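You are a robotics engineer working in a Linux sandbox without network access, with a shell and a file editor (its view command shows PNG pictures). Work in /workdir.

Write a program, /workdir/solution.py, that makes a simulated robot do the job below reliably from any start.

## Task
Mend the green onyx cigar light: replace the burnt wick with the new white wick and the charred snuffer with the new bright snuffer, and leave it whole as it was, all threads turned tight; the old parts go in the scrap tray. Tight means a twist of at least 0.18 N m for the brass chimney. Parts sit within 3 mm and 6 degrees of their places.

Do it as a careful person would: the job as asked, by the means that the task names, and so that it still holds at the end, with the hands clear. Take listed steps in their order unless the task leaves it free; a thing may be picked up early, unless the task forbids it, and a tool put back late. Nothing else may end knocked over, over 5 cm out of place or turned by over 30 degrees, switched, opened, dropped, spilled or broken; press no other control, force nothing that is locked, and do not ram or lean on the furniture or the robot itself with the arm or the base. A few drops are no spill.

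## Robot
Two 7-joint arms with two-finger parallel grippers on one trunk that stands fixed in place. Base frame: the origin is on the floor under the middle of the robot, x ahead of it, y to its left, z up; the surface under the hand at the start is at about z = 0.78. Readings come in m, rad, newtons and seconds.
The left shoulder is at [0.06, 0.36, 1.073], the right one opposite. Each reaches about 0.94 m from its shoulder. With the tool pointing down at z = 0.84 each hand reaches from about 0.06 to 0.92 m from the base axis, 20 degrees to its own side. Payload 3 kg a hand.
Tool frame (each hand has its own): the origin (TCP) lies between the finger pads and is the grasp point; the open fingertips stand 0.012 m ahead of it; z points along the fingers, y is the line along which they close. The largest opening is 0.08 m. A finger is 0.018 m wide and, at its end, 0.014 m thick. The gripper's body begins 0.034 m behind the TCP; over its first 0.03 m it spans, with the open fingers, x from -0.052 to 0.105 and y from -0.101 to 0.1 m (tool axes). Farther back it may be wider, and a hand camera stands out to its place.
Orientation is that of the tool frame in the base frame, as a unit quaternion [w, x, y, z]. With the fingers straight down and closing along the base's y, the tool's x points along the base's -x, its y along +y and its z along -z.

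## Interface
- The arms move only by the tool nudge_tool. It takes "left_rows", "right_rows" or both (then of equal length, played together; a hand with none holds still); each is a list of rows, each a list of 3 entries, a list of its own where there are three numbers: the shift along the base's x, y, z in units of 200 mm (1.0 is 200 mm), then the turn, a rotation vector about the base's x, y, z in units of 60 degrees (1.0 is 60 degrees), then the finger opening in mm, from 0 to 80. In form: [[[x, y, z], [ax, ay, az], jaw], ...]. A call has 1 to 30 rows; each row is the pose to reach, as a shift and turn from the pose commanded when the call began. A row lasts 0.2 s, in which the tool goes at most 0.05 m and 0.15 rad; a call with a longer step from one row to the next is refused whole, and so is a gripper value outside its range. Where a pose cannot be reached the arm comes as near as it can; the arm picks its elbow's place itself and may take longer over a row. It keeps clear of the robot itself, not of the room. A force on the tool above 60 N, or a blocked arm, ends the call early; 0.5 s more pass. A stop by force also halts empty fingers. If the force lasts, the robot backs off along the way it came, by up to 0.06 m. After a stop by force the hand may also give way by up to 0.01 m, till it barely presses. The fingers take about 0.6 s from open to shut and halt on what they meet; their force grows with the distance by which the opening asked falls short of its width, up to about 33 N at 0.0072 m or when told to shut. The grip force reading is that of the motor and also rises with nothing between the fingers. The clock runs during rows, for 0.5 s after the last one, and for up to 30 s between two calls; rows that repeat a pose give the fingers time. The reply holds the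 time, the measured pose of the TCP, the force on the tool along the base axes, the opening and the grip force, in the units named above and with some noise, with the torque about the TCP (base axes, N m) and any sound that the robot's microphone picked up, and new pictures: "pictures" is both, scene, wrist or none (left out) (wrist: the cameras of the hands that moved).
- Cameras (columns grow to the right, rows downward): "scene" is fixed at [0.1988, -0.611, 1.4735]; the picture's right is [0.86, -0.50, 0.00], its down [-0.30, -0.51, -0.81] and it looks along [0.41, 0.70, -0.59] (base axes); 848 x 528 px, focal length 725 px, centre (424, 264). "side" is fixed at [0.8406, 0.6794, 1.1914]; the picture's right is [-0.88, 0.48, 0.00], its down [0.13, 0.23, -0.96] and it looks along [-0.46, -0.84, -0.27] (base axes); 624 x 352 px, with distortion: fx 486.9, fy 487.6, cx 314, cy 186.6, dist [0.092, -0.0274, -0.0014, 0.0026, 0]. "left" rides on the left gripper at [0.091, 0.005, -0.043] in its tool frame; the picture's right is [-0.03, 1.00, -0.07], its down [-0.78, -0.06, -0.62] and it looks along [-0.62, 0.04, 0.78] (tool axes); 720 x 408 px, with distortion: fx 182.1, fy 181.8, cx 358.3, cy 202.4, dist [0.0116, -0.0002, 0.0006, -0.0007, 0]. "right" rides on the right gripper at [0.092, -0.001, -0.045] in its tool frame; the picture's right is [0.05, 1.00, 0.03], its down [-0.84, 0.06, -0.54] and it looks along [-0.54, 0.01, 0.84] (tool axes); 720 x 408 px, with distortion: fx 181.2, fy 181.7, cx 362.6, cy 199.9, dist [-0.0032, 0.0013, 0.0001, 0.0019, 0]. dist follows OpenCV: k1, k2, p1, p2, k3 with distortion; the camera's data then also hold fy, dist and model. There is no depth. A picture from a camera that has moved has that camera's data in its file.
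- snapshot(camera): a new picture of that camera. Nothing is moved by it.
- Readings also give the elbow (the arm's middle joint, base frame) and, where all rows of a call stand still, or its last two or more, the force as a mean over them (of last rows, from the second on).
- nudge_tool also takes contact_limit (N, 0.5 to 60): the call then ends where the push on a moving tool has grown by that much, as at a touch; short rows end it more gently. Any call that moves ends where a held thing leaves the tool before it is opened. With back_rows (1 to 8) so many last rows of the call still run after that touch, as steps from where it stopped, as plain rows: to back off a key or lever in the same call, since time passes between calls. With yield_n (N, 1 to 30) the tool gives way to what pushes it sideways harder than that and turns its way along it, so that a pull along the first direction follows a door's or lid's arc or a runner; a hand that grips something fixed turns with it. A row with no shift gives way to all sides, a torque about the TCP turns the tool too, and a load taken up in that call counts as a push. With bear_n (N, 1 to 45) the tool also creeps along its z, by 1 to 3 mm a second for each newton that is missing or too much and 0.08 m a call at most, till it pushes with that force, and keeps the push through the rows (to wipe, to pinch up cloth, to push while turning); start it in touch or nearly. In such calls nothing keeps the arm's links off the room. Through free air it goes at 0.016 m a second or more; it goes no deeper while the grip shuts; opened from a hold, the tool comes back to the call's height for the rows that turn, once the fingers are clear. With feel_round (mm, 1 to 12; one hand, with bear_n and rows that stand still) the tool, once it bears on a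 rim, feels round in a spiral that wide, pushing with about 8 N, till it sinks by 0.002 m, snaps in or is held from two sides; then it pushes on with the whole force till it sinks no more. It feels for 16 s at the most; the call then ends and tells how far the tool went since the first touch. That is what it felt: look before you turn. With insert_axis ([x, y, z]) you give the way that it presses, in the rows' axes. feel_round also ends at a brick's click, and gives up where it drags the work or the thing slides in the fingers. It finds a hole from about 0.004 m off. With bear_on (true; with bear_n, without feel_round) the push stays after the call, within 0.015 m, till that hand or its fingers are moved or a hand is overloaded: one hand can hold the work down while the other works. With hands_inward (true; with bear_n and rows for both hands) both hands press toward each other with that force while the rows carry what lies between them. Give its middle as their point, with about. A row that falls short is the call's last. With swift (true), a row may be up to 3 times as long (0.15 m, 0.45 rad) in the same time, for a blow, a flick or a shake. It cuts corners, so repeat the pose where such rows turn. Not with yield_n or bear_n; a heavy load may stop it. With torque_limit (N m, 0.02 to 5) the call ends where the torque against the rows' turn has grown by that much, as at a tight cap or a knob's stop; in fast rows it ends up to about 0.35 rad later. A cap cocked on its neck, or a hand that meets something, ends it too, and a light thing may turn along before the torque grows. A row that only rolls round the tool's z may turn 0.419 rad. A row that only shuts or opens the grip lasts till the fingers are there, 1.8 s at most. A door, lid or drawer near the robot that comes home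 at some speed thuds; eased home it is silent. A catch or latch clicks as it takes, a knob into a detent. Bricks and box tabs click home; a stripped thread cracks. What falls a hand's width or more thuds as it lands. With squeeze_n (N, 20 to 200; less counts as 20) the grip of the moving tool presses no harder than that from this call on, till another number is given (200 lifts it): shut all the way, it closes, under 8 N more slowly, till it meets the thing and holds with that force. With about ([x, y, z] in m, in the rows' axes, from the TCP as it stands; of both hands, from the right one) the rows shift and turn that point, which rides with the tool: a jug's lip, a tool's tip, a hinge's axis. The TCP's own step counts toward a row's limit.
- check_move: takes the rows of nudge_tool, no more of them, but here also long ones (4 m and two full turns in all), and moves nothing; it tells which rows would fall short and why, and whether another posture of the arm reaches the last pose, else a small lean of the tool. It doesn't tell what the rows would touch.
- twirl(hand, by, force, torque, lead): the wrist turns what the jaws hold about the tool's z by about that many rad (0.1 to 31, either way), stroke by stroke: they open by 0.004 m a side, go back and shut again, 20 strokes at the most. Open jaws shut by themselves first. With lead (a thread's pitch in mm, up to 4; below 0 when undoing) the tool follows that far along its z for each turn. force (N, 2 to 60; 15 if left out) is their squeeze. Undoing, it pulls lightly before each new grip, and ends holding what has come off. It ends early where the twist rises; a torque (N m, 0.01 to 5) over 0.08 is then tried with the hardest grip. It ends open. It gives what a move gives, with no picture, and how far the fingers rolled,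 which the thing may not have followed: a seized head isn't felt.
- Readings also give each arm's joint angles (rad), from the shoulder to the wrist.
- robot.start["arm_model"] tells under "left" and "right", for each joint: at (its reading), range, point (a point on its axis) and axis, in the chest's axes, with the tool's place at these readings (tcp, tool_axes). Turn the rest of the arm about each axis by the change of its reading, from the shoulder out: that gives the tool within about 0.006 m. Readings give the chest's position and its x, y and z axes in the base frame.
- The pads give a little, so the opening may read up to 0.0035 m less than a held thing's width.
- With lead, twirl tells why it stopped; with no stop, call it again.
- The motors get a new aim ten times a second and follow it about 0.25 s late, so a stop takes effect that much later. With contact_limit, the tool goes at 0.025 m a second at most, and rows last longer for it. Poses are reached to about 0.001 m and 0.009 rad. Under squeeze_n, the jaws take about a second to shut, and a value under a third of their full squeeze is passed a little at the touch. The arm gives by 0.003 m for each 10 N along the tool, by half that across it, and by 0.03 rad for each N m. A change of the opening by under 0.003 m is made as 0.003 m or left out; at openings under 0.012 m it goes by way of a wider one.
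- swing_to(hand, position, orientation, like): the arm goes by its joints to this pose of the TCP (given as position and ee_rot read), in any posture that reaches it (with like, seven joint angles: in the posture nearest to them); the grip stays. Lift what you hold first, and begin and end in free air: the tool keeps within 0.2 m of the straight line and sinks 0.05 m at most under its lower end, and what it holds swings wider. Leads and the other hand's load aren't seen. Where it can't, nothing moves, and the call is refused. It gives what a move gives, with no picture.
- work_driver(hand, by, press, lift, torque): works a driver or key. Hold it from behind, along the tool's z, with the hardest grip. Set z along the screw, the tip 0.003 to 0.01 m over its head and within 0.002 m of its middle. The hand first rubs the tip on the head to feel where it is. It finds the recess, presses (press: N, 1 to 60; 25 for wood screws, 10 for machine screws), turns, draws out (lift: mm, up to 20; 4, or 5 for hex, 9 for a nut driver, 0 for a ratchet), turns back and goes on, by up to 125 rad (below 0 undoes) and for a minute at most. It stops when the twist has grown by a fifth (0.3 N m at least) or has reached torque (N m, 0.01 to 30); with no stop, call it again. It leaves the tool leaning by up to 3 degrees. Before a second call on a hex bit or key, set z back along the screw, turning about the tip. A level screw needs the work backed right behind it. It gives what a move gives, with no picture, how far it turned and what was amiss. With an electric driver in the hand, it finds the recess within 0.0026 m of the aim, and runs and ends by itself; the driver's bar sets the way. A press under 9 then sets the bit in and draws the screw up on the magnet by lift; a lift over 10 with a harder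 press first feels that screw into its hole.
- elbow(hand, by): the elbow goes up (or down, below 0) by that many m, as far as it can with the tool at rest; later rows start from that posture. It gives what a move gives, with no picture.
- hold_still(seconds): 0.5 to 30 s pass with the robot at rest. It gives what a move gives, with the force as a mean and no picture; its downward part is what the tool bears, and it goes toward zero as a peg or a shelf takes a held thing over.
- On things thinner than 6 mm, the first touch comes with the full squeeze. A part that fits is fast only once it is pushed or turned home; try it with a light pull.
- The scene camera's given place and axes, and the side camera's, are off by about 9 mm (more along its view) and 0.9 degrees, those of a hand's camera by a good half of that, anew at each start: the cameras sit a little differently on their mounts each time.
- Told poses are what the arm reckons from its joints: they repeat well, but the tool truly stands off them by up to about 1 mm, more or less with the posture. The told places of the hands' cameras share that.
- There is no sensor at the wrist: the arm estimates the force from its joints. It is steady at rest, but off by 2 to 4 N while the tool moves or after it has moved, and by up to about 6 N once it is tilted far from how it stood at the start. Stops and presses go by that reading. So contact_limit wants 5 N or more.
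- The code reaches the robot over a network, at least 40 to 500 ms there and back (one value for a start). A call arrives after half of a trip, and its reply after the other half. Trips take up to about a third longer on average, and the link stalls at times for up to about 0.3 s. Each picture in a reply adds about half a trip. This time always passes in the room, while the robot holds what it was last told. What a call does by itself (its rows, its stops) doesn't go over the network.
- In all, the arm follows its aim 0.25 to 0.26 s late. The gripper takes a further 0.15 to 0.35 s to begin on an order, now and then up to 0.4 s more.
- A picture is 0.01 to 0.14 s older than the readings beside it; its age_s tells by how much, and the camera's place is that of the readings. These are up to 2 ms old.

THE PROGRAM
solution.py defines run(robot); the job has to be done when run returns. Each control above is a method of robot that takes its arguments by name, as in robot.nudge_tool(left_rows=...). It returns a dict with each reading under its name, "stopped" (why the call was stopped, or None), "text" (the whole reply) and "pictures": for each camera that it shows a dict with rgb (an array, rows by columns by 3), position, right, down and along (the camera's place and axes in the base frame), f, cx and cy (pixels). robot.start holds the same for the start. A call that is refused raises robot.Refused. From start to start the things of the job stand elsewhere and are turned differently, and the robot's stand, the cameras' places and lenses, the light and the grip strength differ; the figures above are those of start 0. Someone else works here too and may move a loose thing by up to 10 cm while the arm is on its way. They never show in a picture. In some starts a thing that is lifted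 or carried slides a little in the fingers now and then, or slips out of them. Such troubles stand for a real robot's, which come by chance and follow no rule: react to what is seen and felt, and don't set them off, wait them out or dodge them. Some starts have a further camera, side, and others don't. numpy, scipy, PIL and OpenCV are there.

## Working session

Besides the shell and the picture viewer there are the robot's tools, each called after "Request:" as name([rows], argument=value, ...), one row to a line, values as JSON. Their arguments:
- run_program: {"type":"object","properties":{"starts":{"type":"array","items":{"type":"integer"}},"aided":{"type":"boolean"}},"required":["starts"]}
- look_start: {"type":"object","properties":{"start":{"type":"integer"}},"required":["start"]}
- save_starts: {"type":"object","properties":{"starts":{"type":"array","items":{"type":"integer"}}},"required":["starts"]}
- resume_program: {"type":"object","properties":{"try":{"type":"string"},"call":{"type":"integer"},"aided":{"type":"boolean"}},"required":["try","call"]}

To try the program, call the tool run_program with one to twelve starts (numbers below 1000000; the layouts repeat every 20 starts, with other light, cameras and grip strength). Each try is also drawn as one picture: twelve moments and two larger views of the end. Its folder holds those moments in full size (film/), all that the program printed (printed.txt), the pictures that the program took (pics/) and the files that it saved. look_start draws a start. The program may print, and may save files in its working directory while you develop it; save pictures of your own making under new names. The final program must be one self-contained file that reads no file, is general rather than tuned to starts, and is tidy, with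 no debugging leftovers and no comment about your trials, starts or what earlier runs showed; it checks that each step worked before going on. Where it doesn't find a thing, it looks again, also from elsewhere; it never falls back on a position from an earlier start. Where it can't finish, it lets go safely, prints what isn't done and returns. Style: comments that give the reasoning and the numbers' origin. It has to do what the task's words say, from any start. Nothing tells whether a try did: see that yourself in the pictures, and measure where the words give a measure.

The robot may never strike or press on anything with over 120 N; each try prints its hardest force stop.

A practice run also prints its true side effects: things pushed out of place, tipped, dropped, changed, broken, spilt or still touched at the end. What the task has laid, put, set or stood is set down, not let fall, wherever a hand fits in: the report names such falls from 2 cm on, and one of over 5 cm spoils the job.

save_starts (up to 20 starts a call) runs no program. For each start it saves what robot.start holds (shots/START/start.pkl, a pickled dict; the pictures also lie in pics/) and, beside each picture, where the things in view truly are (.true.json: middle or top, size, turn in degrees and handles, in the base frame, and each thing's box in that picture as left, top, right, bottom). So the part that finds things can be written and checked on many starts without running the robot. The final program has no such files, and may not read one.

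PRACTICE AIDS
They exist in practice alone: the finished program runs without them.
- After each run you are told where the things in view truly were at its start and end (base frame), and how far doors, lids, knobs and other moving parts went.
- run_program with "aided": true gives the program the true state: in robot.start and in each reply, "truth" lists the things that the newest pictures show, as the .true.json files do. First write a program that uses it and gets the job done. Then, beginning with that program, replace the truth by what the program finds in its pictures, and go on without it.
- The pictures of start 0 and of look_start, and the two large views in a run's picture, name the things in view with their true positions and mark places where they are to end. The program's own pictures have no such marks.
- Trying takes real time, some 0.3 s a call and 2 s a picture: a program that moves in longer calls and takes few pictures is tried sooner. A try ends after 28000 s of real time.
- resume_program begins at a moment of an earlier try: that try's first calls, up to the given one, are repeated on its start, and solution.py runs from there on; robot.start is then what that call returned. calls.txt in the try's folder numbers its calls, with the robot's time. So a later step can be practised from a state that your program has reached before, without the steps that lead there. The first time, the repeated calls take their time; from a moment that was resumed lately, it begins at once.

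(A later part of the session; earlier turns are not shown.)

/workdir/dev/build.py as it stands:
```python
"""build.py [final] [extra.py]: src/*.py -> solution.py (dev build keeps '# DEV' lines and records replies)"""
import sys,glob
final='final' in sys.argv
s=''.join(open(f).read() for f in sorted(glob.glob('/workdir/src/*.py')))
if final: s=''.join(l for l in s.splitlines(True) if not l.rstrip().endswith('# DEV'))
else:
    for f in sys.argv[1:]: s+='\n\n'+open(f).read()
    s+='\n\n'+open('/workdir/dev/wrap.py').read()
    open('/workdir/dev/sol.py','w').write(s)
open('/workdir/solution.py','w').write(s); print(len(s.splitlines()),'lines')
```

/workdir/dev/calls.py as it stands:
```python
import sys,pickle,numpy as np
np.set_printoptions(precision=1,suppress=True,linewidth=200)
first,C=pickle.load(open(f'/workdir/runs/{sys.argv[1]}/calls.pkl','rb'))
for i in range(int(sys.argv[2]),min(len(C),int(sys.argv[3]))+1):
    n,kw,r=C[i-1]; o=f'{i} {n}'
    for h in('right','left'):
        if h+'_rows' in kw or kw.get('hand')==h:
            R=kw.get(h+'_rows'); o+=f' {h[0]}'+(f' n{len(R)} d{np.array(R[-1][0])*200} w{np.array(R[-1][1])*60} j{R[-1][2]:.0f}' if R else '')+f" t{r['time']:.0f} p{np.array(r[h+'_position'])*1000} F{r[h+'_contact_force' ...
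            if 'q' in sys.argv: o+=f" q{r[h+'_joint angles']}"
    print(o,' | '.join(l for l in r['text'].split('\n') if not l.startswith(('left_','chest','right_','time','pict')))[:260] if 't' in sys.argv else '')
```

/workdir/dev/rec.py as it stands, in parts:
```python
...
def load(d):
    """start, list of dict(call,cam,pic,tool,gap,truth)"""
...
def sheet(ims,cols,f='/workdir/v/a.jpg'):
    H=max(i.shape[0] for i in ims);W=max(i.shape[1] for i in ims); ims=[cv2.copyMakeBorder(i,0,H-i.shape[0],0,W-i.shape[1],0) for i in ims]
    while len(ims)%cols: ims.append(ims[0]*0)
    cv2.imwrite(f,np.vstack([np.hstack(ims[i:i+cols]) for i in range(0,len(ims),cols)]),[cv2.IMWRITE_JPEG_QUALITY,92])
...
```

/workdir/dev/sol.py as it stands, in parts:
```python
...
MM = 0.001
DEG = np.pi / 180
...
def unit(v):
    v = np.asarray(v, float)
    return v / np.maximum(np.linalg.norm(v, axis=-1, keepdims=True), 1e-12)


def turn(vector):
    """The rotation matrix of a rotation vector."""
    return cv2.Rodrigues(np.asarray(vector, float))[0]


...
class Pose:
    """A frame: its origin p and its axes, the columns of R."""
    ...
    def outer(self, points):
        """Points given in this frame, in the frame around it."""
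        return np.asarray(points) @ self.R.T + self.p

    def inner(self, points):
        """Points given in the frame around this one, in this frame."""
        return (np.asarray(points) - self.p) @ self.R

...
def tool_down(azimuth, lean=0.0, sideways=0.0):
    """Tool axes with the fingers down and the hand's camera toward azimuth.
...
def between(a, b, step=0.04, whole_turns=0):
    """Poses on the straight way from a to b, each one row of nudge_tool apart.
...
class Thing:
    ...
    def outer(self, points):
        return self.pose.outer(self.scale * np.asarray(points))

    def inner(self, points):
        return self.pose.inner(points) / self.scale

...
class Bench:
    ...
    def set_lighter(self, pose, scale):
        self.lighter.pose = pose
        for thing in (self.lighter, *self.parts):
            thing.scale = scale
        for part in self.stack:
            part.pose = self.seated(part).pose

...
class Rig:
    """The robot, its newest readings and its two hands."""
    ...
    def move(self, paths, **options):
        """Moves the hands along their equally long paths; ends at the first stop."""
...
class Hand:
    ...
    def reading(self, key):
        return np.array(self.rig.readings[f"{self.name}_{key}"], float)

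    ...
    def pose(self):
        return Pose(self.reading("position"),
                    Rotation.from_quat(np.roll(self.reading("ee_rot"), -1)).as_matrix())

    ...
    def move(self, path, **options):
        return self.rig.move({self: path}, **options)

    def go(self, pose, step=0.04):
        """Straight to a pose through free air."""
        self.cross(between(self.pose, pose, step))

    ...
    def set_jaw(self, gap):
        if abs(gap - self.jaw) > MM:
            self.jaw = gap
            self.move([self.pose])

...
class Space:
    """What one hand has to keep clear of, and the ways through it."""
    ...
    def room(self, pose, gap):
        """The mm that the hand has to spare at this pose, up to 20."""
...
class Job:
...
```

```bash
cd /workdir && python3 dev/calls.py 017_start2 24 48; ls runs/017_start2 runs/017_start2/film; dev/py - <<'E'
import pickle
first,C=pickle.load(open('/workdir/runs/017_start2/calls.pkl','rb'))
print(C[41][2]['text'])
print([ (t['name'],t['centre'],t.get('tilt')) for t in C[41][2].get('truth') or []])
print(C[41][2].keys())
E
```

```text
24 snapshot 
25 nudge_tool r n13 d[ -0.5  -0.6 -42.5] w[-0.3  0.2  0.2] j39 t75 p[ 618.8 -130.8  868.6] F[2.6, -0.9, 0.8] g38.7/0.1 
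26 nudge_tool r n1 d[0. 0. 0.] w[0. 0. 0.] j0 t76 p[ 618.8 -130.9  868.6] F[2.7, -0.8, 1.0] g27.3/56.0 
27 nudge_tool l n18 d[ 234.3 -375.2  -32.7] w[-57.8  50.2  57.2] j40 t81 p[ 574.2   23.9 1091.1] F[-2.5, 1.2, 1.2] g40.0/0.2 
28 nudge_tool l n11 d[  55.2  -88.4 -258.3] w[-14.7  17.3   2.4] j40 t84 p[629.6 -64.8 832.5] F[-2.7, 0.7, 0.2] g40.0/0.1 
29 nudge_tool l n17 d[ -8.3 -59.1   0.3] w[0.2 0.2 0. ] j40 t88 p[ 621.  -123.5  832.4] F[-2.8, 0.0, 0.7] g40.0/0.0 
30 nudge_tool l n1 d[0. 0. 0.] w[0. 0. 0.] j0 t89 p[ 621.4 -123.5  832.4] F[-1.0, -0.5, 0.9] g28.9/56.0 
31 nudge_tool r n1 d[-0.4 -0.2  2.8] w[0. 0. 0.] j0 t90 p[ 618.3 -130.9  868.6] F[1.9, 0.2, -3.3] g27.3/55.9 l n1 d[ 0.   0.  -1.5] w[0. 0. 0.] j0 t90 p[ 621.4 -123.7  832.4] F[-2.9, 0.4, 3.8] g28.9/56.4 
32 nudge_tool r n1 d[-0.2 -0.1  1.1] w[0. 0. 0.] j0 t91 p[ 618.4 -131.3  868.8] F[3.9, 0.9, -9.0] g27.3/56.0 l n1 d[ 0.   0.  -0.6] w[0. 0. 0.] j0 t91 p[ 621.5 -124.2  832.6] F[-4.5, 0.7, 5.8] g28.7/56.3 
33 nudge_tool r n1 d[-0.2 -0.1  1.1] w[0. 0. 0.] j0 t92 p[ 618.4 -131.1  868.8] F[2.0, 0.9, -12.2] g27.3/56.2 l n1 d[ 0.   0.  -0.6] w[0. 0. 0.] j0 t92 p[ 621.5 -124.1  832.6] F[-2.8, -0.1, 7.2] g28.7/56.0 
34 nudge_tool r n1 d[-0.2 -0.1  1.1] w[0. 0. 0.] j0 t92 p[ 618.2 -131.5  869.3] F[2.7, 0.1, -15.4] g27.3/56.2 l n1 d[ 0.   0.  -0.6] w[0. 0. 0.] j0 t92 p[ 621.2 -124.3  833.2] F[-3.2, -0.3, 8.6] g28.7/55.6 
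35 nudge_tool r n1 d[-0.2 -0.1  1.1] w[0. 0. 0.] j0 t93 p[ 618.4 -132.1  869.2] F[3.1, 0.6, -17.1] g27.3/55.8 l n1 d[ 0.   0.  -0.6] w[0. 0. 0.] j0 t93 p[ 621.2 -124.5  833.3] F[-4.3, 0.5, 11.5] g28.7/55.6 
36 nudge_tool r n1 d[-0.2 -0.1  1.1] w[0. 0. 0.] j0 t94 p[ 618.2 -132.1  869.5] F[4.6, -0.5, -19.5] g27.3/56.7 l n1 d[ 0.   0.  -0.6] w[0. 0. 0.] j0 t94 p[ 621.  -124.5  833.6] F[-5.0, 1.0, 12.1] g28.7/56.2 
37 nudge_tool r n1 d[-0.2 -0.1  1.1] w[0. 0. 0.] j0 t95 p[ 617.9 -132.   870.2] F[6.3, -0.3, -21.9] g27.3/56.2 l n1 d[ 0.   0.  -0.6] w[0. 0. 0.] j0 t95 p[ 621.4 -124.8  833.9] F[-7.2, 1.6, 14.5] g28.7/56.2 
38 nudge_tool r n1 d[-0.2 -0.1  1.1] w[0. 0. 0.] j0 t95 p[ 617.8 -132.4  870.5] F[6.7, -0.3, -23.4] g27.3/55.7 l n1 d[ 0.   0.  -0.6] w[0. 0. 0.] j0 t95 p[ 621.4 -125.1  834. ] F[-7.9, 1.9, 16.0] g28.7/55.9 
39 nudge_tool r n1 d[-0.2 -0.1  1.1] w[0. 0. 0.] j0 t96 p[ 617.9 -132.7  870.7] F[6.8, 0.0, -23.8] g27.3/55.9 l n1 d[ 0.   0.  -0.6] w[0. 0. 0.] j0 t96 p[ 621.3 -125.2  834. ] F[-8.8, 2.9, 18.0] g28.7/55.3 
40 nudge_tool r n1 d[-0.2 -0.1  1.1] w[0. 0. 0.] j0 t97 p[ 617.7 -132.7  871.6] F[6.9, -0.1, -24.4] g27.3/55.8 l n1 d[ 0.   0.  -0.6] w[0. 0. 0.] j0 t97 p[ 621.1 -125.3  834. ] F[-8.7, 2.5, 18.1] g28.7/56.1 
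41 nudge_tool r n1 d[-0.2 -0.1  1.1] w[0. 0. 0.] j0 t98 p[ 617.4 -133.6  872.2] F[6.3, -0.7, -24.8] g27.3/56.1 l n1 d[ 0.   0.  -0.6] w[0. 0. 0.] j0 t98 p[ 621.4 -125.8  833.9] F[-8.7, 2.2, 19.3] g28.9/55.6 
42 nudge_tool r n1 d[-0.2 -0.1  1.1] w[0. 0. 0.] j0 t98 p[ 617.4 -133.5  873.8] F[5.7, -1.0, -25.4] g27.2/55.8 l n1 d[ 0.   0.  -0.6] w[0. 0. 0.] j0 t98 p[ 621.4 -125.6  833.6] F[-7.2, 1.7, 18.9] g28.9/55.3 
43 nudge_tool l n1 d[0. 0. 0.] w[0. 0. 0.] j40 t101 p[ 621.9 -125.   840.2] F[-2.2, -0.5, 0.9] g39.8/0.0 
44 nudge_tool l n2 d[ 7.5 60.5 -7.4] w[1.  0.4 0.3] j40 t102 p[629.3 -62.6 819.2] F[-2.1, -3.9, 5.9] g39.8/0.1 
45 nudge_tool r n3 d[0.  0.  6.3] w[0. 0. 0.] j0 t103 p[ 616.  -132.8  889.6] F[2.4, -1.5, -8.8] g27.0/56.1 
46 nudge_tool l n18 d[-220.4  352.4  245.8] w[ 52.4 -61.9 -38.5] j40 t108 p[ 408.5  290.  1062.5] F[0.2, -1.6, -0.5] g39.8/0.1 
47 nudge_tool l n6 d[-68.6 109.8  60.4] w[ 20.4  -6.5 -19.5] j40 t110 p[ 339.5  399.3 1122.9] F[0.7, -1.0, -0.3] g39.8/0.1 
48 nudge_tool r n8 d[  5.6 147.5 -81.1] w[ 0.3  0.1 22.3] j0 t112 p[625.3  20.7 882.6] F[1.3, 0.5, -2.6] g27.7/56.0 
runs/017_start2:
calls.pkl
calls.txt
film
film.png
log.txt
pics
printed.txt
solution.py

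runs/017_start2/film:
00_0s.png
01_6s.png
02_12s.png
03_25s.png
04_51s.png
05_56s.png
06_71s.png
07_81s.png
08_88s.png
09_101s.png
10_108s.png
11_112s.png
time: 98.3
left_position: [0.6214, -0.1256, 0.8336]
left_ee_rot: [0.534, 0.46, -0.533, 0.468]
left_contact_force: [-7.2, 1.7, 18.9]
left_wrist_torque: [-0.07, 0.06, 0.85]
left_finger_gap: 0.0289
left_gripper_force: 55.3
left_joint angles: [0.398, 1.03, 0.093, 1.484, 1.782, 1.337, 0.585]
left_elbow: [0.3459, 0.232, 1.1649]
right_position: [0.6174, -0.1335, 0.8738]
right_ee_rot: [0.167, -0.193, 0.967, 0.031]
right_contact_force: [5.7, -1.0, -25.4]
right_wrist_torque: [-0.06, 0.25, 0.07]
right_finger_gap: 0.0272
right_gripper_force: 55.8
right_joint angles: [0.22, 0.38, 0.14, 2.258, -0.23, 0.169, 0.169]
right_elbow: [0.2459, -0.3071, 1.3359]
left joints allow a turn about the tool's z of: [4.189, -1.396]
right joints allow a turn about the tool's z of: [2.793, -4.538]
chest position: [0.0002, -0.0002, 1.0729]
chest axes: [[1.0, 0.0, -0.0002], [0.0, 1.0, 0.0], [0.0002, 0.0, 1.0]]Traceback (most recent call last):
  File "<stdin>", line 4, in <module>
KeyError: 'centre'
```

```bash
cd /workdir && cat > dev/x_pull.py <<'E'
def tz(rep):
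    T={t['name']:t for t in rep.get('truth') or [] if 'centre' in t}
    return ' '.join(f"{n.split()[-1][:4]}{np.array(T[n]['centre'])/MM}/{T[n].get('tilt')}" for n in ('charred snuffer','brass chimney') if n in T)
def run(robot):
    st=dict(robot.start)
    def call(**kw):
        r=robot.nudge_tool(**kw); st.update(r); return r
    def show(tag,r):
        s=robot.snapshot(camera='right')
        print(tag,'R%.1f L%.1f'%(st['right_position'][2]/MM,st['left_position'][2]/MM),st['right_contact_force'][2],st['left_contact_force'][2],st['right_finger_gap'],tz(s),r.get('heard'),r['stopped'])
    for i,n in enumerate([15]+[8]*12):
        r=call(right_rows=[[[0,0,n*.3/200],[0,0,0],0]],left_rows=[[[0,0,-n*.15/200],[0,0,0],0]])
        show(i,r)
        if r.get('heard') or r['stopped']: break
E
python3 dev/build.py dev/x_pull.py
```

```text
1619 lines
```

Request:
resume_program(try="runs/017_start2", call=30, aided=true)

```text
start 2: the program ran to its end; ended at 100 s after 24 calls; force stops 0; side effects: dl chimney is still touched; picture: runs/018_start2/film.png
truly, at the start (base frame, m): white wick middle [0.702, -0.104, 0.769], turned -94.0 degrees; brass chimney middle [0.621, -0.13, 0.833], turned -97.0 degrees; bright snuffer middle [0.566, -0.272, 0.769], turned 86.0 degrees; charred snuffer middle [0.621, -0.13, 0.864], turned -97.0 degrees; scrap top [0.598, 0.001, 0.755], turned 121.0 degrees; cotton swab middle [0.64, -0.423, 0.822], turned 71.0 degrees; cotton swab middle [0.676, -0.419, 0.822], turned 71.0 degrees; cotton swab middle [0.702, -0.445, 0.822], turned 71.0 degrees; scrap tray middle [0.598, 0.001, 0.76], turned 121.0 degrees; green job board middle [0.573, -0.124, 0.763], turned -97.0 degrees; onyx cigar light body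 middle [0.621, -0.13, 0.794], turned -97.0 degrees; small screwdriver middle [0.736, -0.449, 0.807], turned -89.0 degrees; wooden tool block middle [0.689, -0.432, 0.76], turned -109.0 degrees; toothbrush middle [0.781, -0.334, 0.747], turned 14.0 degrees
truly, at the end (base frame, m): white wick middle [0.702, -0.104, 0.769], turned -94.0 degrees; brass chimney middle [0.622, -0.131, 0.833], turned -98.0 degrees; bright snuffer middle [0.566, -0.272, 0.769], turned 86.0 degrees; charred snuffer middle [0.622, -0.131, 0.864], turned -100.0 degrees; scrap top [0.598, 0.001, 0.755], turned 121.0 degrees; onyx cigar light body middle [0.622, -0.13, 0.794], turned -98.0 degrees; green job board middle [0.573, -0.124, 0.763], turned -98.0 degrees; scrap tray middle [0.598, 0.001, 0.76], turned 121.0 degrees; yellow polishing cloth middle [0.809, -0.042, 0.741], its own corners [[0.723, 0.058, 0.741], [0.709, -0.123, 0.741], [0.891, -0.138, 0.741], [0.905, 0.043, 0.741]], 100% lying open; felt polishing block middle [0.861, -0.216, 0.765], turned 141.0 degrees; toothbrush middle [0.781, -0.334, 0.747], turned 14.0 degrees; cotton swab middle [0.676, -0.419, 0.822], turned 71.0 degrees; cotton swab middle [0.64, -0.423, 0.822], turned 71.0 degrees; wooden tool block middle [0.689, -0.432, 0.76], turned -109.0 degrees; cotton swab middle [0.702, -0.445, 0.822], turned 71.0 degrees; small screwdriver middle [0.736, -0.449, 0.807], turned -89.0 degrees
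0 R868.6 L832.3 -8.1 5.4 0.0273 snuf[ 621. -130.  864.]/0 chim[ 621. -130.  833.]/0 None None
1 R869.1 L832.8 -14.6 8.4 0.0273 snuf[ 621. -130.  864.]/0 chim[ 621. -130.  834.]/0 None None
2 R870.6 L834.5 -20.4 13.9 0.0273 snuf[ 622. -131.  866.]/0 chim[ 622. -131.  835.]/0 None None
3 R871.5 L835.0 -23.8 17.6 0.0273 snuf[ 622. -130.  866.]/0 chim[ 622. -130.  835.]/0 None None
4 R874.2 L835.0 -25.4 18.8 0.0273 snuf[ 622. -130.  866.]/0 chim[ 622. -130.  835.]/0 None None
5 R887.4 L832.1 -3.8 18.1 0.0101 snuf[ 622. -130.  864.]/0 chim[ 622. -130.  833.]/0 None None
6 R887.4 L832.1 -10.8 18.6 0.01 snuf[ 622. -130.  864.]/0 chim[ 622. -130.  833.]/0 None None
7 R887.5 L832.1 -14.1 21.0 0.01 snuf[ 622. -130.  864.]/0 chim[ 622. -130.  833.]/0 None None
8 R887.5 L832.1 -20.4 25.0 0.01 snuf[ 622. -131.  864.]/0 chim[ 622. -131.  833.]/0 None None
9 R887.5 L832.0 -24.0 27.8 0.01 snuf[ 622. -131.  864.]/0 chim[ 622. -131.  833.]/0 None None
10 R889.0 L832.0 -24.6 30.1 0.0101 snuf[ 622. -131.  864.]/0 chim[ 622. -131.  833.]/0 None None
11 R906.6 L831.3 -0.4 4.2 0.0 snuf[ 622. -131.  864.]/0 chim[ 622. -131.  833.]/0 None stopped in row 1 (right hand): the held thing left the tool; the commanded pose is now the measured one
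```

```bash
cd /workdir && python3 dev/calls.py 017_start0 26 26; python3 dev/calls.py 017_start0 30 35;  python3 dev/calls.py 017_start0 50 50; for r in 002_start0 003_start12 004_start11 005_start11 006_start11 008_start11 009_start11 010_start11 011_start11; do echo $r; grep -i -m3 -n "pop" runs/$r/printed.txt | cut -c1-200; done; ls dev
```

```text
26 nudge_tool r n1 d[0. 0. 0.] w[0. 0. 0.] j0 t80 p[547.5 -20.5 911.9] F[1.8, 2.6, 2.0] g28.4/33.1 
30 nudge_tool l n1 d[0. 0. 0.] w[0. 0. 0.] j0 t92 p[549.  -13.1 874.2] F[-2.5, -2.1, -2.8] g30.0/33.3 
31 nudge_tool r n1 d[-0.4 -0.2  2.8] w[0. 0. 0.] j0 t93 p[547.5 -20.8 912.1] F[4.9, 2.6, -5.1] g28.4/33.0 l n1 d[ 0.   0.  -1.5] w[0. 0. 0.] j0 t93 p[548.9 -13.3 874.2] F[-3.3, -1.6, -1.5] g30.0/32.7 
32 nudge_tool r n1 d[-0.2 -0.1  1.1] w[0. 0. 0.] j0 t94 p[548.  -21.  911.9] F[5.9, 3.3, -7.1] g28.4/32.8 l n1 d[ 0.   0.  -0.6] w[0. 0. 0.] j0 t94 p[549.  -13.3 874.3] F[-7.1, -0.8, 2.7] g30.0/33.2 
33 nudge_tool r n1 d[-0.2 -0.1  1.1] w[0. 0. 0.] j0 t95 p[548.  -21.5 912.1] F[6.6, 3.8, -9.3] g28.4/33.3 l n1 d[ 0.   0.  -0.6] w[0. 0. 0.] j0 t95 p[549.  -13.6 874.5] F[-6.2, -1.8, 2.5] g30.0/33.7 
34 nudge_tool r n1 d[-0.2 -0.1  1.1] w[0. 0. 0.] j0 t96 p[547.3 -21.6 912.4] F[6.5, 4.3, -11.3] g28.4/33.2 l n1 d[ 0.   0.  -0.6] w[0. 0. 0.] j0 t96 p[548.9 -14.4 874.7] F[-5.7, -2.3, 4.5] g30.0/32.6 
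35 nudge_tool r n1 d[-0.2 -0.1  1.1] w[0. 0. 0.] j0 t96 p[546.  -21.2 920. ] F[1.9, 2.1, 0.7] g28.4/33.1 l n1 d[ 0.   0.  -0.6] w[0. 0. 0.] j0 t96 p[549.1 -13.3 874.1] F[-5.4, -2.6, 5.4] g30.0/33.2 
50 nudge_tool r n1 d[0. 0. 0.] w[0. 0. 0.] j0 t125 p[548.3 -19.  895.4] F[0.9, 1.8, 1.0] g30.4/32.7 
002_start0
003_start12
004_start11
005_start11
006_start11
008_start11
009_start11
010_start11
2:-0.0712 1.5 0.0295 ['pop'] None
3:time: 262.9 | right_position: [0.4806, -0.0499, 1.0847] | right_contact_force: [0.6, -0.1, -2.2] | right_mean force: [0.24, -0.25, -1.97] | right_wrist_torque: [0.01, 0.09, 0.16] | right_finger_gap:
011_start11
build.py
calls.py
head1.py
lib0.py
mont.py
py
rec.py
sol.py
t_felt.py
t_find.py
vis0.py
wrap.py
x_pull.py
x_survey.py
```

```bash
cd /workdir && cat > dev/x_pull.py <<'E'
def tz(rep):
    T={t['name']:t for t in rep.get('truth') or [] if 'centre' in t}
    return ' '.join(f"{n.split()[-1][:4]}{np.array(T[n]['centre'])/MM}/{T[n].get('tilt')}" for n in ('charred snuffer','brass chimney') if n in T)
def run(robot):
    rig=Rig(robot) if 'arm_model' in robot.start and robot.start['pictures'] else None
    st=dict(robot.start)
    def call(**kw):
        r=robot.nudge_tool(**kw); st.update(r); return r
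    def show(tag,r):
        print(tag,'R%.1f L%.1f'%(st['right_position'][2]/MM,st['left_position'][2]/MM),st['right_contact_force'],st['left_contact_force'],st['right_finger_gap'],r.get('heard'),(r['stopped'] or '')[:60])
    call(right_rows=[[[0,0,0],[0,0,0],40]])
    for i in range(7):
        r=call(left_rows=[[[0,0,-1.5/200],[0,0,0],0]]); show(i,r)
    s=robot.snapshot(camera='right'); cv2.imwrite('r.png',s['pictures']['right']['rgb'][...,::-1])
    s=robot.snapshot(camera='left'); cv2.imwrite('l.png',s['pictures']['left']['rgb'][...,::-1])
    print(tz(s), list(robot.start.keys()))
E
python3 dev/build.py dev/x_pull.py
```

```text
1621 lines
```

Request:
resume_program(try="runs/017_start2", call=30, aided=true)

```text
start 2: the program ran to its end; ended at 96 s after 10 calls; force stops 0; side effects: dl chimney is still touched; picture: runs/019_start2/film.png
truly, at the start (base frame, m): white wick middle [0.702, -0.104, 0.769], turned -94.0 degrees; brass chimney middle [0.621, -0.13, 0.833], turned -97.0 degrees; bright snuffer middle [0.566, -0.272, 0.769], turned 86.0 degrees; charred snuffer middle [0.621, -0.13, 0.864], turned -97.0 degrees; scrap top [0.598, 0.001, 0.755], turned 121.0 degrees; cotton swab middle [0.64, -0.423, 0.822], turned 71.0 degrees; cotton swab middle [0.676, -0.419, 0.822], turned 71.0 degrees; cotton swab middle [0.702, -0.445, 0.822], turned 71.0 degrees; scrap tray middle [0.598, 0.001, 0.76], turned 121.0 degrees; green job board middle [0.573, -0.124, 0.763], turned -97.0 degrees; onyx cigar light body middle [0.621, -0.13, 0.794], turned -97.0 degrees; small screwdriver middle [0.736, -0.449, 0.807], turned -89.0 degrees; wooden tool block middle [0.689, -0.432, 0.76], turned -109.0 degrees; toothbrush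 middle [0.781, -0.334, 0.747], turned 14.0 degrees
truly, at the end (base frame, m): white wick middle [0.702, -0.104, 0.769], turned -94.0 degrees; steel wick collar middle [0.621, -0.13, 0.829], turned -98.0 degrees; brass chimney middle [0.621, -0.13, 0.833], turned -98.0 degrees; bright snuffer middle [0.566, -0.272, 0.769], turned 86.0 degrees; charred snuffer middle [0.621, -0.13, 0.864], turned -98.0 degrees; scrap top [0.598, 0.001, 0.755], turned 121.0 degrees; onyx cigar light body middle [0.621, -0.13, 0.794], turned -98.0 degrees; green job board middle [0.573, -0.124, 0.763], turned -97.0 degrees; scrap tray middle [0.598, 0.001, 0.76], turned 121.0 degrees; yellow polishing cloth middle [0.809, -0.042, 0.741], its own corners [[0.723, 0.058, 0.741], [0.709, -0.123, 0.741], [0.891, -0.138, 0.741], [0.905, 0.043, 0.741]], 100% lying open; felt polishing block middle [0.861, -0.216, 0.765], turned 141.0 degrees; toothbrush middle [0.781, -0.334, 0.747], turned 14.0 degrees; cotton swab middle [0.676, -0.419, 0.822], turned 71.0 degrees; cotton swab middle [0.64, -0.423, 0.822], turned 71.0 degrees; wooden tool block middle [0.689, -0.432, 0.76], turned -109.0 degrees; cotton swab middle [0.702, -0.445, 0.822], turned 71.0 degrees
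0 R868.6 L832.3 [1.7, -0.2, 1.9] [-2.9, 0.8, 3.7] 0.0403 None 
1 R868.7 L832.3 [1.9, -0.1, 1.6] [-4.2, 2.1, 7.8] 0.0403 None 
2 R868.7 L832.3 [1.8, -0.1, 1.8] [-4.9, 2.6, 9.8] 0.0403 None 
3 R868.8 L832.2 [1.8, -0.2, 1.7] [-6.0, 3.9, 13.9] 0.0403 None 
4 R868.8 L832.2 [1.9, -0.1, 1.7] [-6.8, 4.6, 16.1] 0.0403 None 
5 R868.9 L832.2 [1.7, -0.1, 1.6] [-7.9, 5.8, 20.3] 0.0403 None 
6 R869.0 L832.1 [1.8, -0.1, 1.6] [-8.5, 6.5, 22.5] 0.0403 None 
snuf[ 621. -130.  864.]/0 chim[ 621. -130.  833.]/0 ['stopped', 'text', 'time', 'left_position', 'left_ee_rot', 'left_contact_force', 'left_mean force', 'left_wrist_torque', 'left_finger_gap', 'left_gripper_force', 'left_joint angles', 'left_elbow', 'right_position', 'right_ee_rot', 'right_contact_force', 'right_mean force', 'right_wrist_torque', 'right_finger_gap', 'right_gripper_force', 'right_joint angles', 'right_elbow', "left joints allow a turn about the tool's z of", 'chest position', 'chest axes', 'truth', 'pictures', 'arm_model']
```

```bash
cd /workdir && dev/py - <<'E'
a=cv2.imread('runs/019_start2/r.png');b=cv2.imread('runs/019_start2/l.png')
c=cv2.imread('runs/017_start2/film/08_88s.png'); print(c.shape)
f=lambda im:cv2.resize(im[110:290,240:480],None,fx=2.5,fy=2.5,interpolation=cv2.INTER_CUBIC)
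sheet([f(a),f(b)],2)
E
```

```text
Traceback (most recent call last):
  File "<stdin>", line 1, in <module>
NameError: name 'cv2' is not defined
```

View /workdir/v/a.jpg

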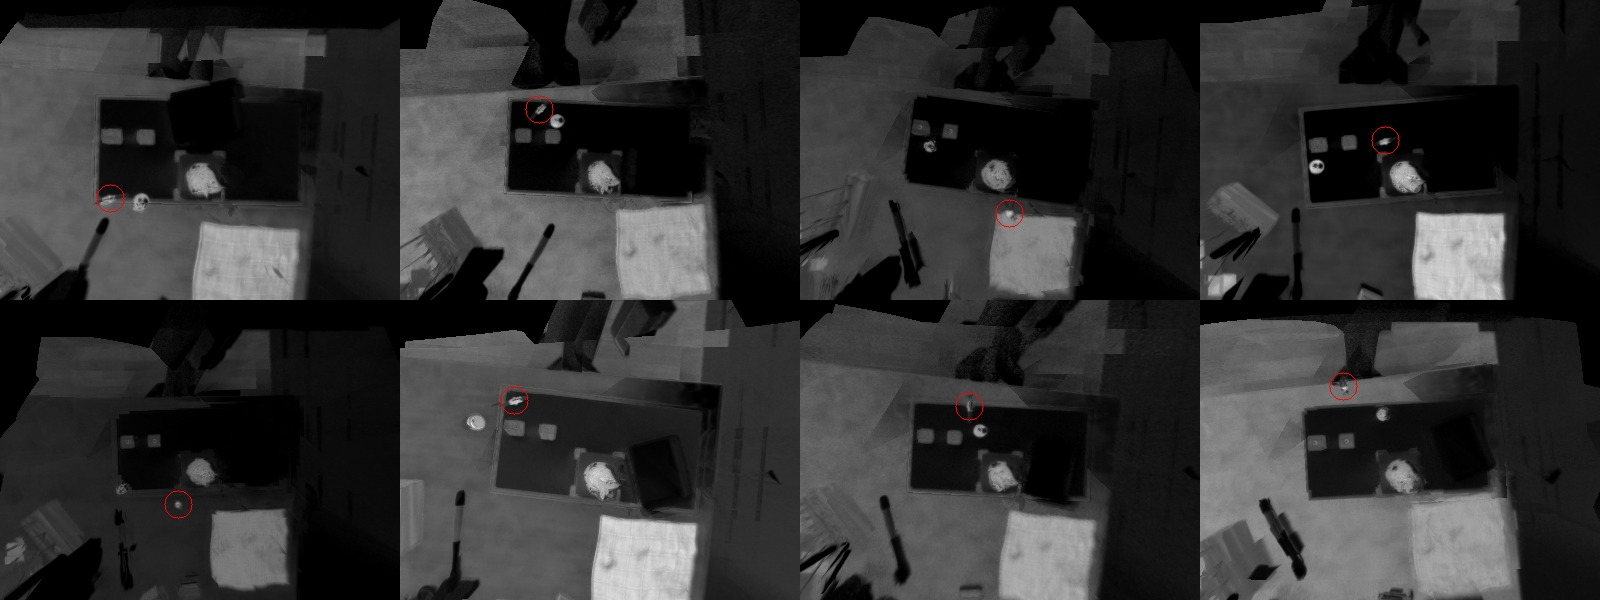

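```bash
cd /workdir && cat dev/py; dev/py - <<'E'
from rec import *
a=cv2.imread('runs/019_start2/r.png');b=cv2.imread('runs/019_start2/l.png')
f=lambda im:cv2.resize(im[150:330,250:470],None,fx=2.5,fy=2.5,interpolation=cv2.INTER_CUBIC)
sheet([f(a),f(b)],2)
E
```

```text
#!/bin/bash
# run a script from stdin or file with rec.* imported
cd /workdir; PYTHONPATH=/workdir/dev:$PYTHONPATH OMP_NUM_THREADS=1 OPENBLAS_NUM_THREADS=1 python3 "$@"
```

View /workdir/v/a.jpg

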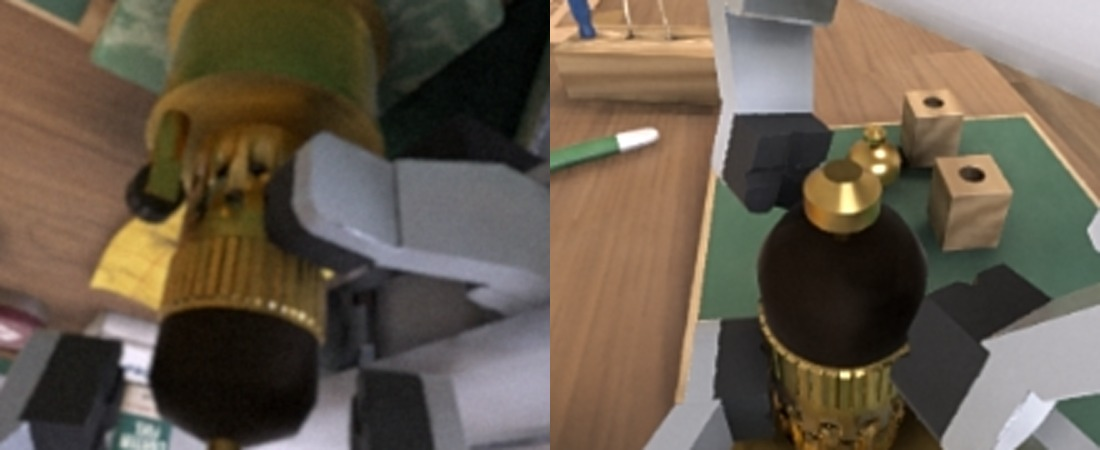

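```bash
cd /workdir && cat > dev/aid.py <<'E'
def truth_job(robot):
    T={}
    for cam in ('left','right','scene'):
        s=robot.snapshot(camera=cam); robot.start.setdefault('pictures',{})
        if not robot.start['pictures']: robot.start['pictures']={}
        robot.start['pictures'][cam]=s['pictures'][cam]; T.update({t['name']:t for t in s['truth']})
    job=Job(robot); b=job.bench; o=T['onyx cigar light body']; g=T['green job board']; s=max(g['size'])/403
    b.set_lighter(Pose([*o['centre'][:2],o['foot_top_z'][0]],turn((o['yaw']+90)*DEG*Z)),s); b.board.pose=Pose([*g['centre'][:2],o['foot_top_z'][0]],b.lighter.pose.R); b.board.scale=s
    for h in job.rig.hands:
        if h.reading('gripper_force')>10: h.jaw=0
    return job
E
cat > dev/x_pull.py <<'E'
def run(robot):
    job=truth_job(robot); rig=job.rig; R,L=rig.right,rig.left
    p0,l0=R.pose,L.pose
    def test(tag,pose):
        R.set_jaw(0.04); R.go(pose); R.set_jaw(0); z=R.pose.p[2]-L.pose.p[2]; out=[]; f0=R.reading('contact_force')[2]; g=R.gap
        for i in range(14):
            r=rig.call('nudge_tool',right_rows=[[[0,0,1.5/200],[0,0,0],0]],left_rows=[[[0,0,-1.9/200],[0,0,0],0]])
            d=R.pose.p[2]-L.pose.p[2]-z; out.append('%.0f/%.1f'%(f0-R.reading('contact_force')[2],d/MM))
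            if d>.002 or r.get('heard') or r['stopped']: break
        print(tag,g,' '.join(out),r.get('heard'),r['stopped'])
        if r.get('heard') or r['stopped']: raise Trouble
        rig.call('nudge_tool',right_rows=[[[0,0,(d/MM-1.5*(i+1))/200],[0,0,0],0]],left_rows=[[[0,0,1.9*(i+1)/200],[0,0,0],0]])
    x=unit(p0.R[:,0]*(1,1,0))
    test('x+4',p0+0.004*x)
    test('x-4',p0+-0.004*x)
    test('x+7',p0+0.007*x)
    test('knob',p0+0.009*Z)
    test('knob',p0+0.013*Z)
E
python3 dev/build.py dev/aid.py dev/x_pull.py
```

```text
1636 lines
```

Request:
resume_program(try="runs/017_start2", call=30, aided=true)

```text
start 2: the program ran to its end; ended at 145 s after 68 calls; force stops 0; side effects: dl chimney is still touched; dl charred is still touched; picture: runs/020_start2/film.png
truly, at the start (base frame, m): white wick middle [0.702, -0.104, 0.769], turned -94.0 degrees; brass chimney middle [0.621, -0.13, 0.833], turned -97.0 degrees; bright snuffer middle [0.566, -0.272, 0.769], turned 86.0 degrees; charred snuffer middle [0.621, -0.13, 0.864], turned -97.0 degrees; scrap top [0.598, 0.001, 0.755], turned 121.0 degrees; cotton swab middle [0.64, -0.423, 0.822], turned 71.0 degrees; cotton swab middle [0.676, -0.419, 0.822], turned 71.0 degrees; cotton swab middle [0.702, -0.445, 0.822], turned 71.0 degrees; scrap tray middle [0.598, 0.001, 0.76], turned 121.0 degrees; green job board middle [0.573, -0.124, 0.763], turned -97.0 degrees; onyx cigar light body middle [0.621, -0.13, 0.794], turned -97.0 degrees; small screwdriver middle [0.736, -0.449, 0.807], turned -89.0 degrees; wooden tool block middle [0.689, -0.432, 0.76], turned -109.0 degrees; toothbrush middle [0.781, -0.334, 0.747], turned 14.0 degrees
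truly, at the end (base frame, m): white wick middle [0.702, -0.104, 0.769], turned -94.0 degrees; brass chimney middle [0.623, -0.128, 0.837], turned -97.0 degrees; bright snuffer middle [0.566, -0.271, 0.769], turned 86.0 degrees; charred snuffer middle [0.623, -0.128, 0.867], turned -101.0 degrees; scrap top [0.598, 0.001, 0.755], turned 122.0 degrees; onyx cigar light body middle [0.622, -0.128, 0.797], turned -97.0 degrees; green job board middle [0.573, -0.123, 0.763], turned -97.0 degrees; scrap tray middle [0.598, 0.001, 0.76], turned 122.0 degrees; yellow polishing cloth middle [0.809, -0.042, 0.741], its own corners [[0.723, 0.058, 0.741], [0.709, -0.123, 0.741], [0.891, -0.138, 0.741], [0.905, 0.043, 0.741]], 100% lying open; felt polishing block middle [0.861, -0.216, 0.765], turned 141.0 degrees; toothbrush middle [0.781, -0.334, 0.747], turned 14.0 degrees; cotton swab middle [0.676, -0.419, 0.822], turned 71.0 degrees; cotton swab middle [0.64, -0.423, 0.822], turned 71.0 degrees; wooden tool block middle [0.689, -0.432, 0.76], turned -109.0 degrees; cotton swab middle [0.702, -0.445, 0.822], turned 71.0 degrees; small screwdriver middle [0.736, -0.449, 0.807], turned -89.0 degrees
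x+4 0.0273 3/0.0 8/0.0 12/-0.1 18/0.0 22/0.2 25/1.1 26/2.1 None None
x-4 0.0276 3/0.0 8/-0.1 12/-0.1 18/0.0 22/0.3 26/0.4 26/1.9 27/4.1 None None
x+7 0.0273 2/0.0 7/0.0 11/0.0 17/0.2 19/0.2 23/0.3 25/0.4 26/1.6 -3/19.2 None None
knob 0.0104 3/0.1 6/0.1 9/0.3 14/0.3 18/0.2 22/0.2 24/0.2 28/0.2 30/0.3 34/0.4 35/1.5 36/4.9 None None
knob 0.0104 3/-0.1 7/0.0 12/0.1 17/0.1 23/0.2 28/0.2 31/0.0 32/1.7 34/4.1 None None
```

```bash
cd /workdir && cat > dev/x_pull.py <<'E'
def run(robot):
    job=truth_job(robot); rig=job.rig; R,L=rig.right,rig.left
    def mv(tag,d=(0,0,0),w=(0,0,0),dl=(0,0,0),wl=(0,0,0)):
        row=lambda d,w:[[(np.array(d)/200).tolist(),(np.array(w)/60).tolist(),0]]
        r=rig.call('nudge_tool',right_rows=row(d,w),left_rows=row(dl,wl))
        print(tag,'%.1f'%((R.pose.p[2]-L.pose.p[2]-z)/MM),R.reading('contact_force'),R.reading('wrist_torque'),R.gap,L.gap,r.get('heard') or '',r['stopped'] or '')
        if r.get('heard') or r['stopped']: raise Trouble
    z=R.pose.p[2]-L.pose.p[2]
    x=unit(R.pose.R[:,0]*(1,1,0)); y=R.pose.R[:,1]; print(x,y)
    mv('pull',4*Z,dl=-5*Z)
    for s in (1,1,1,-3,-1,-1,-1,3): mv('side',s*2*y,dl=-s*2*y)
    for s in (1,1,-2,-1,-1,2): mv('rock',w=s*4*x,wl=-s*2*x)
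    for s in (1,1,1): mv('twist',w=-s*8*Z)
E
python3 dev/build.py dev/aid.py dev/x_pull.py
```

```text
1631 lines
```

Request:
resume_program(try="runs/017_start2", call=30, aided=true)

```text
start 2: the program ran to its end; ended at 104 s after 21 calls; force stops 0; side effects: dl chimney is still touched; dl charred is still touched; picture: runs/021_start2/film.png
truly, at the start (base frame, m): white wick middle [0.702, -0.104, 0.769], turned -94.0 degrees; brass chimney middle [0.621, -0.13, 0.833], turned -97.0 degrees; bright snuffer middle [0.566, -0.272, 0.769], turned 86.0 degrees; charred snuffer middle [0.621, -0.13, 0.864], turned -97.0 degrees; scrap top [0.598, 0.001, 0.755], turned 121.0 degrees; cotton swab middle [0.64, -0.423, 0.822], turned 71.0 degrees; cotton swab middle [0.676, -0.419, 0.822], turned 71.0 degrees; cotton swab middle [0.702, -0.445, 0.822], turned 71.0 degrees; scrap tray middle [0.598, 0.001, 0.76], turned 121.0 degrees; green job board middle [0.573, -0.124, 0.763], turned -97.0 degrees; onyx cigar light body middle [0.621, -0.13, 0.794], turned -97.0 degrees; small screwdriver middle [0.736, -0.449, 0.807], turned -89.0 degrees; wooden tool block middle [0.689, -0.432, 0.76], turned -109.0 degrees; toothbrush middle [0.781, -0.334, 0.747], turned 14.0 degrees
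truly, at the end (base frame, m): white wick middle [0.702, -0.104, 0.769], turned -94.0 degrees; brass chimney middle [0.622, -0.129, 0.833], turned -98.0 degrees; bright snuffer middle [0.566, -0.272, 0.769], turned 86.0 degrees; charred snuffer middle [0.622, -0.129, 0.864], turned -106.0 degrees; scrap top [0.598, 0.001, 0.755], turned 121.0 degrees; onyx cigar light body middle [0.622, -0.129, 0.794], turned -98.0 degrees; green job board middle [0.573, -0.123, 0.763], turned -97.0 degrees; scrap tray middle [0.598, 0.001, 0.76], turned 121.0 degrees; yellow polishing cloth middle [0.809, -0.042, 0.741], its own corners [[0.723, 0.058, 0.741], [0.709, -0.123, 0.741], [0.891, -0.138, 0.741], [0.905, 0.043, 0.741]], 100% lying open; felt polishing block middle [0.861, -0.216, 0.765], turned 141.0 degrees; toothbrush middle [0.781, -0.334, 0.747], turned 14.0 degrees; cotton swab middle [0.676, -0.419, 0.822], turned 71.0 degrees; cotton swab middle [0.64, -0.423, 0.822], turned 71.0 degrees; wooden tool block middle [0.689, -0.432, 0.76], turned -109.0 degrees; cotton swab middle [0.702, -0.445, 0.822], turned 71.0 degrees; small screwdriver middle [0.736, -0.449, 0.807], turned -89.0 degrees
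[-0.92 -0.39 -0.  ] [-0.38  0.92 -0.01]
pull 0.0 [ 3.3  0.2 -8.4] [-0.03  0.18  0.1 ] 0.0273 0.0287  
side 0.0 [  4.9  -3.3 -10.4] [-0.05  0.2   0.12] 0.0273 0.0287  
side 0.0 [  6.4  -7.4 -10.5] [-0.07  0.21  0.11] 0.0273 0.0287  
side 0.0 [  8.4 -10.9 -10.7] [-0.07  0.22  0.1 ] 0.0273 0.0287  
side -0.1 [  2.3  -0.8 -10.5] [-0.01  0.25  0.1 ] 0.0273 0.0287  
side 0.0 [ -2.3   2.4 -11.6] [0.02 0.24 0.1 ] 0.0273 0.0287  
side 0.2 [ -1.8   6.3 -11.9] [0.1  0.29 0.12] 0.0273 0.0287  
side 0.2 [ -4.6   9.8 -11.1] [0.09 0.34 0.14] 0.0273 0.0287  
side 0.2 [  0.3  -0.2 -11.8] [-0.03  0.23  0.1 ] 0.0273 0.0287  
rock 0.8 [  1.1   1.6 -10.5] [0.28 0.45 0.05] 0.0273 0.0289  
rock 1.4 [ 1.4  1.9 -6.6] [0.29 0.43 0.05] 0.0273 0.0289  
rock 3.8 [-2.5 -1.6 -3.7] [ 0.02 -0.01  0.05] 0.0272 0.0289  
rock 5.2 [-3.5 -3.9 -1.5] [-0.02 -0.15  0.02] 0.027 0.0289  
rock 14.6 [-9.7 -4.9 17.1] [-0.1  -0.06  0.09] 0.0104 0.0289  
rock 13.6 [-5.6 -2.9 13.5] [0.07 0.1  0.11] 0.0104 0.0289  
twist 13.6 [-5.6 -2.  13.2] [-0.02 -0.04  0.13] 0.01 0.0289  
twist 13.8 [-2.5 -1.6 12.1] [0.15 0.23 0.08] 0.0101 0.0289  
twist 14.2 [-5.1 -3.6 11.7] [ 0.1  -0.49  1.  ] 0.0101 0.0289
```

```bash
cd /workdir && cat > dev/x_pull.py <<'E'
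def run(robot):
    job=truth_job(robot); rig=job.rig; R,L=rig.right,rig.left; b=job.bench; S=b.old_snuffer; s=S.scale
    p0=R.pose; az=np.arctan2(p0.R[1,0],p0.R[0,0]); print('scale',s/MM)
    R.set_jaw(.04); R.go(p0+.03*Z); out=[]
    for h in (33,31,29,27,25,23.5,22,20,18,16,14,12,10,8,6.5,5):
        R.set_jaw(.036); R.go(Pose(S.outer(h*Z)+.012*Z,tool_down(az))); R.set_jaw(0); out.append('%.1f:%.1f'%(S.inner(R.pose.p-.012*Z)[2],R.gap/s))
    print(' '.join(out)); R.set_jaw(.06); R.go(R.pose+.04*Z); out=[]
    Rm=tool_down(az,0,25*DEG); y=Rm[:,1]; side=-np.sign(y[2]); o=unit(y*side*(1,1,0)); edge=np.array([0,side*.03,.012])
    print(o, Space(b,R,S).room(Pose(S.outer(25*Z)-Rm@edge,Rm),.06))
    for h in (32,30,28,27,26,25,24,23):
        at=lambda r:Pose(S.outer(h*Z)+r*o-Rm@edge,Rm)
        R.go(at(.016)); R.move(between(R.pose,at(0),.001),contact_limit=6); e=R.pose.outer(edge)-S.pose.p
        out.append('%.1f:%.1f'%(e[2]/s,e@o/s)); R.go(at(.016))
    print(' '.join(out))
E
python3 dev/build.py dev/aid.py dev/x_pull.py
```

```text
1632 lines
```

Request:
resume_program(try="runs/017_start2", call=30, aided=true)

```text
start 2: the program ran to its end; ended at 191 s after 79 calls; force stops 0; side effects: dl chimney is still touched; picture: runs/022_start2/film.png
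truly, at the start (base frame, m): white wick middle [0.702, -0.104, 0.769], turned -94.0 degrees; brass chimney middle [0.621, -0.13, 0.833], turned -97.0 degrees; bright snuffer middle [0.566, -0.272, 0.769], turned 86.0 degrees; charred snuffer middle [0.621, -0.13, 0.864], turned -97.0 degrees; scrap top [0.598, 0.001, 0.755], turned 121.0 degrees; cotton swab middle [0.64, -0.423, 0.822], turned 71.0 degrees; cotton swab middle [0.676, -0.419, 0.822], turned 71.0 degrees; cotton swab middle [0.702, -0.445, 0.822], turned 71.0 degrees; scrap tray middle [0.598, 0.001, 0.76], turned 121.0 degrees; green job board middle [0.573, -0.124, 0.763], turned -97.0 degrees; onyx cigar light body middle [0.621, -0.13, 0.794], turned -97.0 degrees; small screwdriver middle [0.736, -0.449, 0.807], turned -89.0 degrees; wooden tool block middle [0.689, -0.432, 0.76], turned -109.0 degrees; toothbrush middle [0.781, -0.334, 0.747], turned 14.0 degrees
truly, at the end (base frame, m): white wick middle [0.702, -0.104, 0.769], turned -94.0 degrees; brass chimney middle [0.621, -0.13, 0.833], turned -98.0 degrees; bright snuffer middle [0.565, -0.272, 0.769], turned 86.0 degrees; charred snuffer middle [0.621, -0.13, 0.864], turned -97.0 degrees; scrap top [0.598, 0.001, 0.755], turned 121.0 degrees; onyx cigar light body middle [0.621, -0.13, 0.794], turned -98.0 degrees; green job board middle [0.573, -0.124, 0.763], turned -97.0 degrees; scrap tray middle [0.598, 0.001, 0.76], turned 121.0 degrees; yellow polishing cloth middle [0.809, -0.042, 0.741], its own corners [[0.723, 0.058, 0.741], [0.709, -0.123, 0.741], [0.891, -0.138, 0.741], [0.905, 0.043, 0.741]], 100% lying open; felt polishing block middle [0.861, -0.216, 0.765], turned 141.0 degrees; toothbrush middle [0.781, -0.334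, 0.747], turned 14.0 degrees; cotton swab middle [0.676, -0.419, 0.822], turned 71.0 degrees; cotton swab middle [0.64, -0.423, 0.822], turned 71.0 degrees; wooden tool block middle [0.689, -0.432, 0.76], turned -109.0 degrees; cotton swab middle [0.702, -0.445, 0.822], turned 71.0 degrees; small screwdriver middle [0.736, -0.449, 0.807], turned -89.0 degrees
scale 1.0148883374689825
34.4:0.0 29.7:9.9 28.6:9.9 27.5:9.9 24.9:10.2 23.4:10.2 22.3:10.2 22.1:10.2 22.9:10.2 8.1:27.3 22.2:10.2 3.9:28.2 10.8:26.9 8.5:27.3 6.6:27.3 5.3:28.2
[-0.39  0.92 -0.  ] -14.693352548989917
31.9:5.2 30.5:5.5 28.1:5.5 26.9:5.2 25.7:4.4 24.6:4.0 24.6:2.7 23.5:3.5
```

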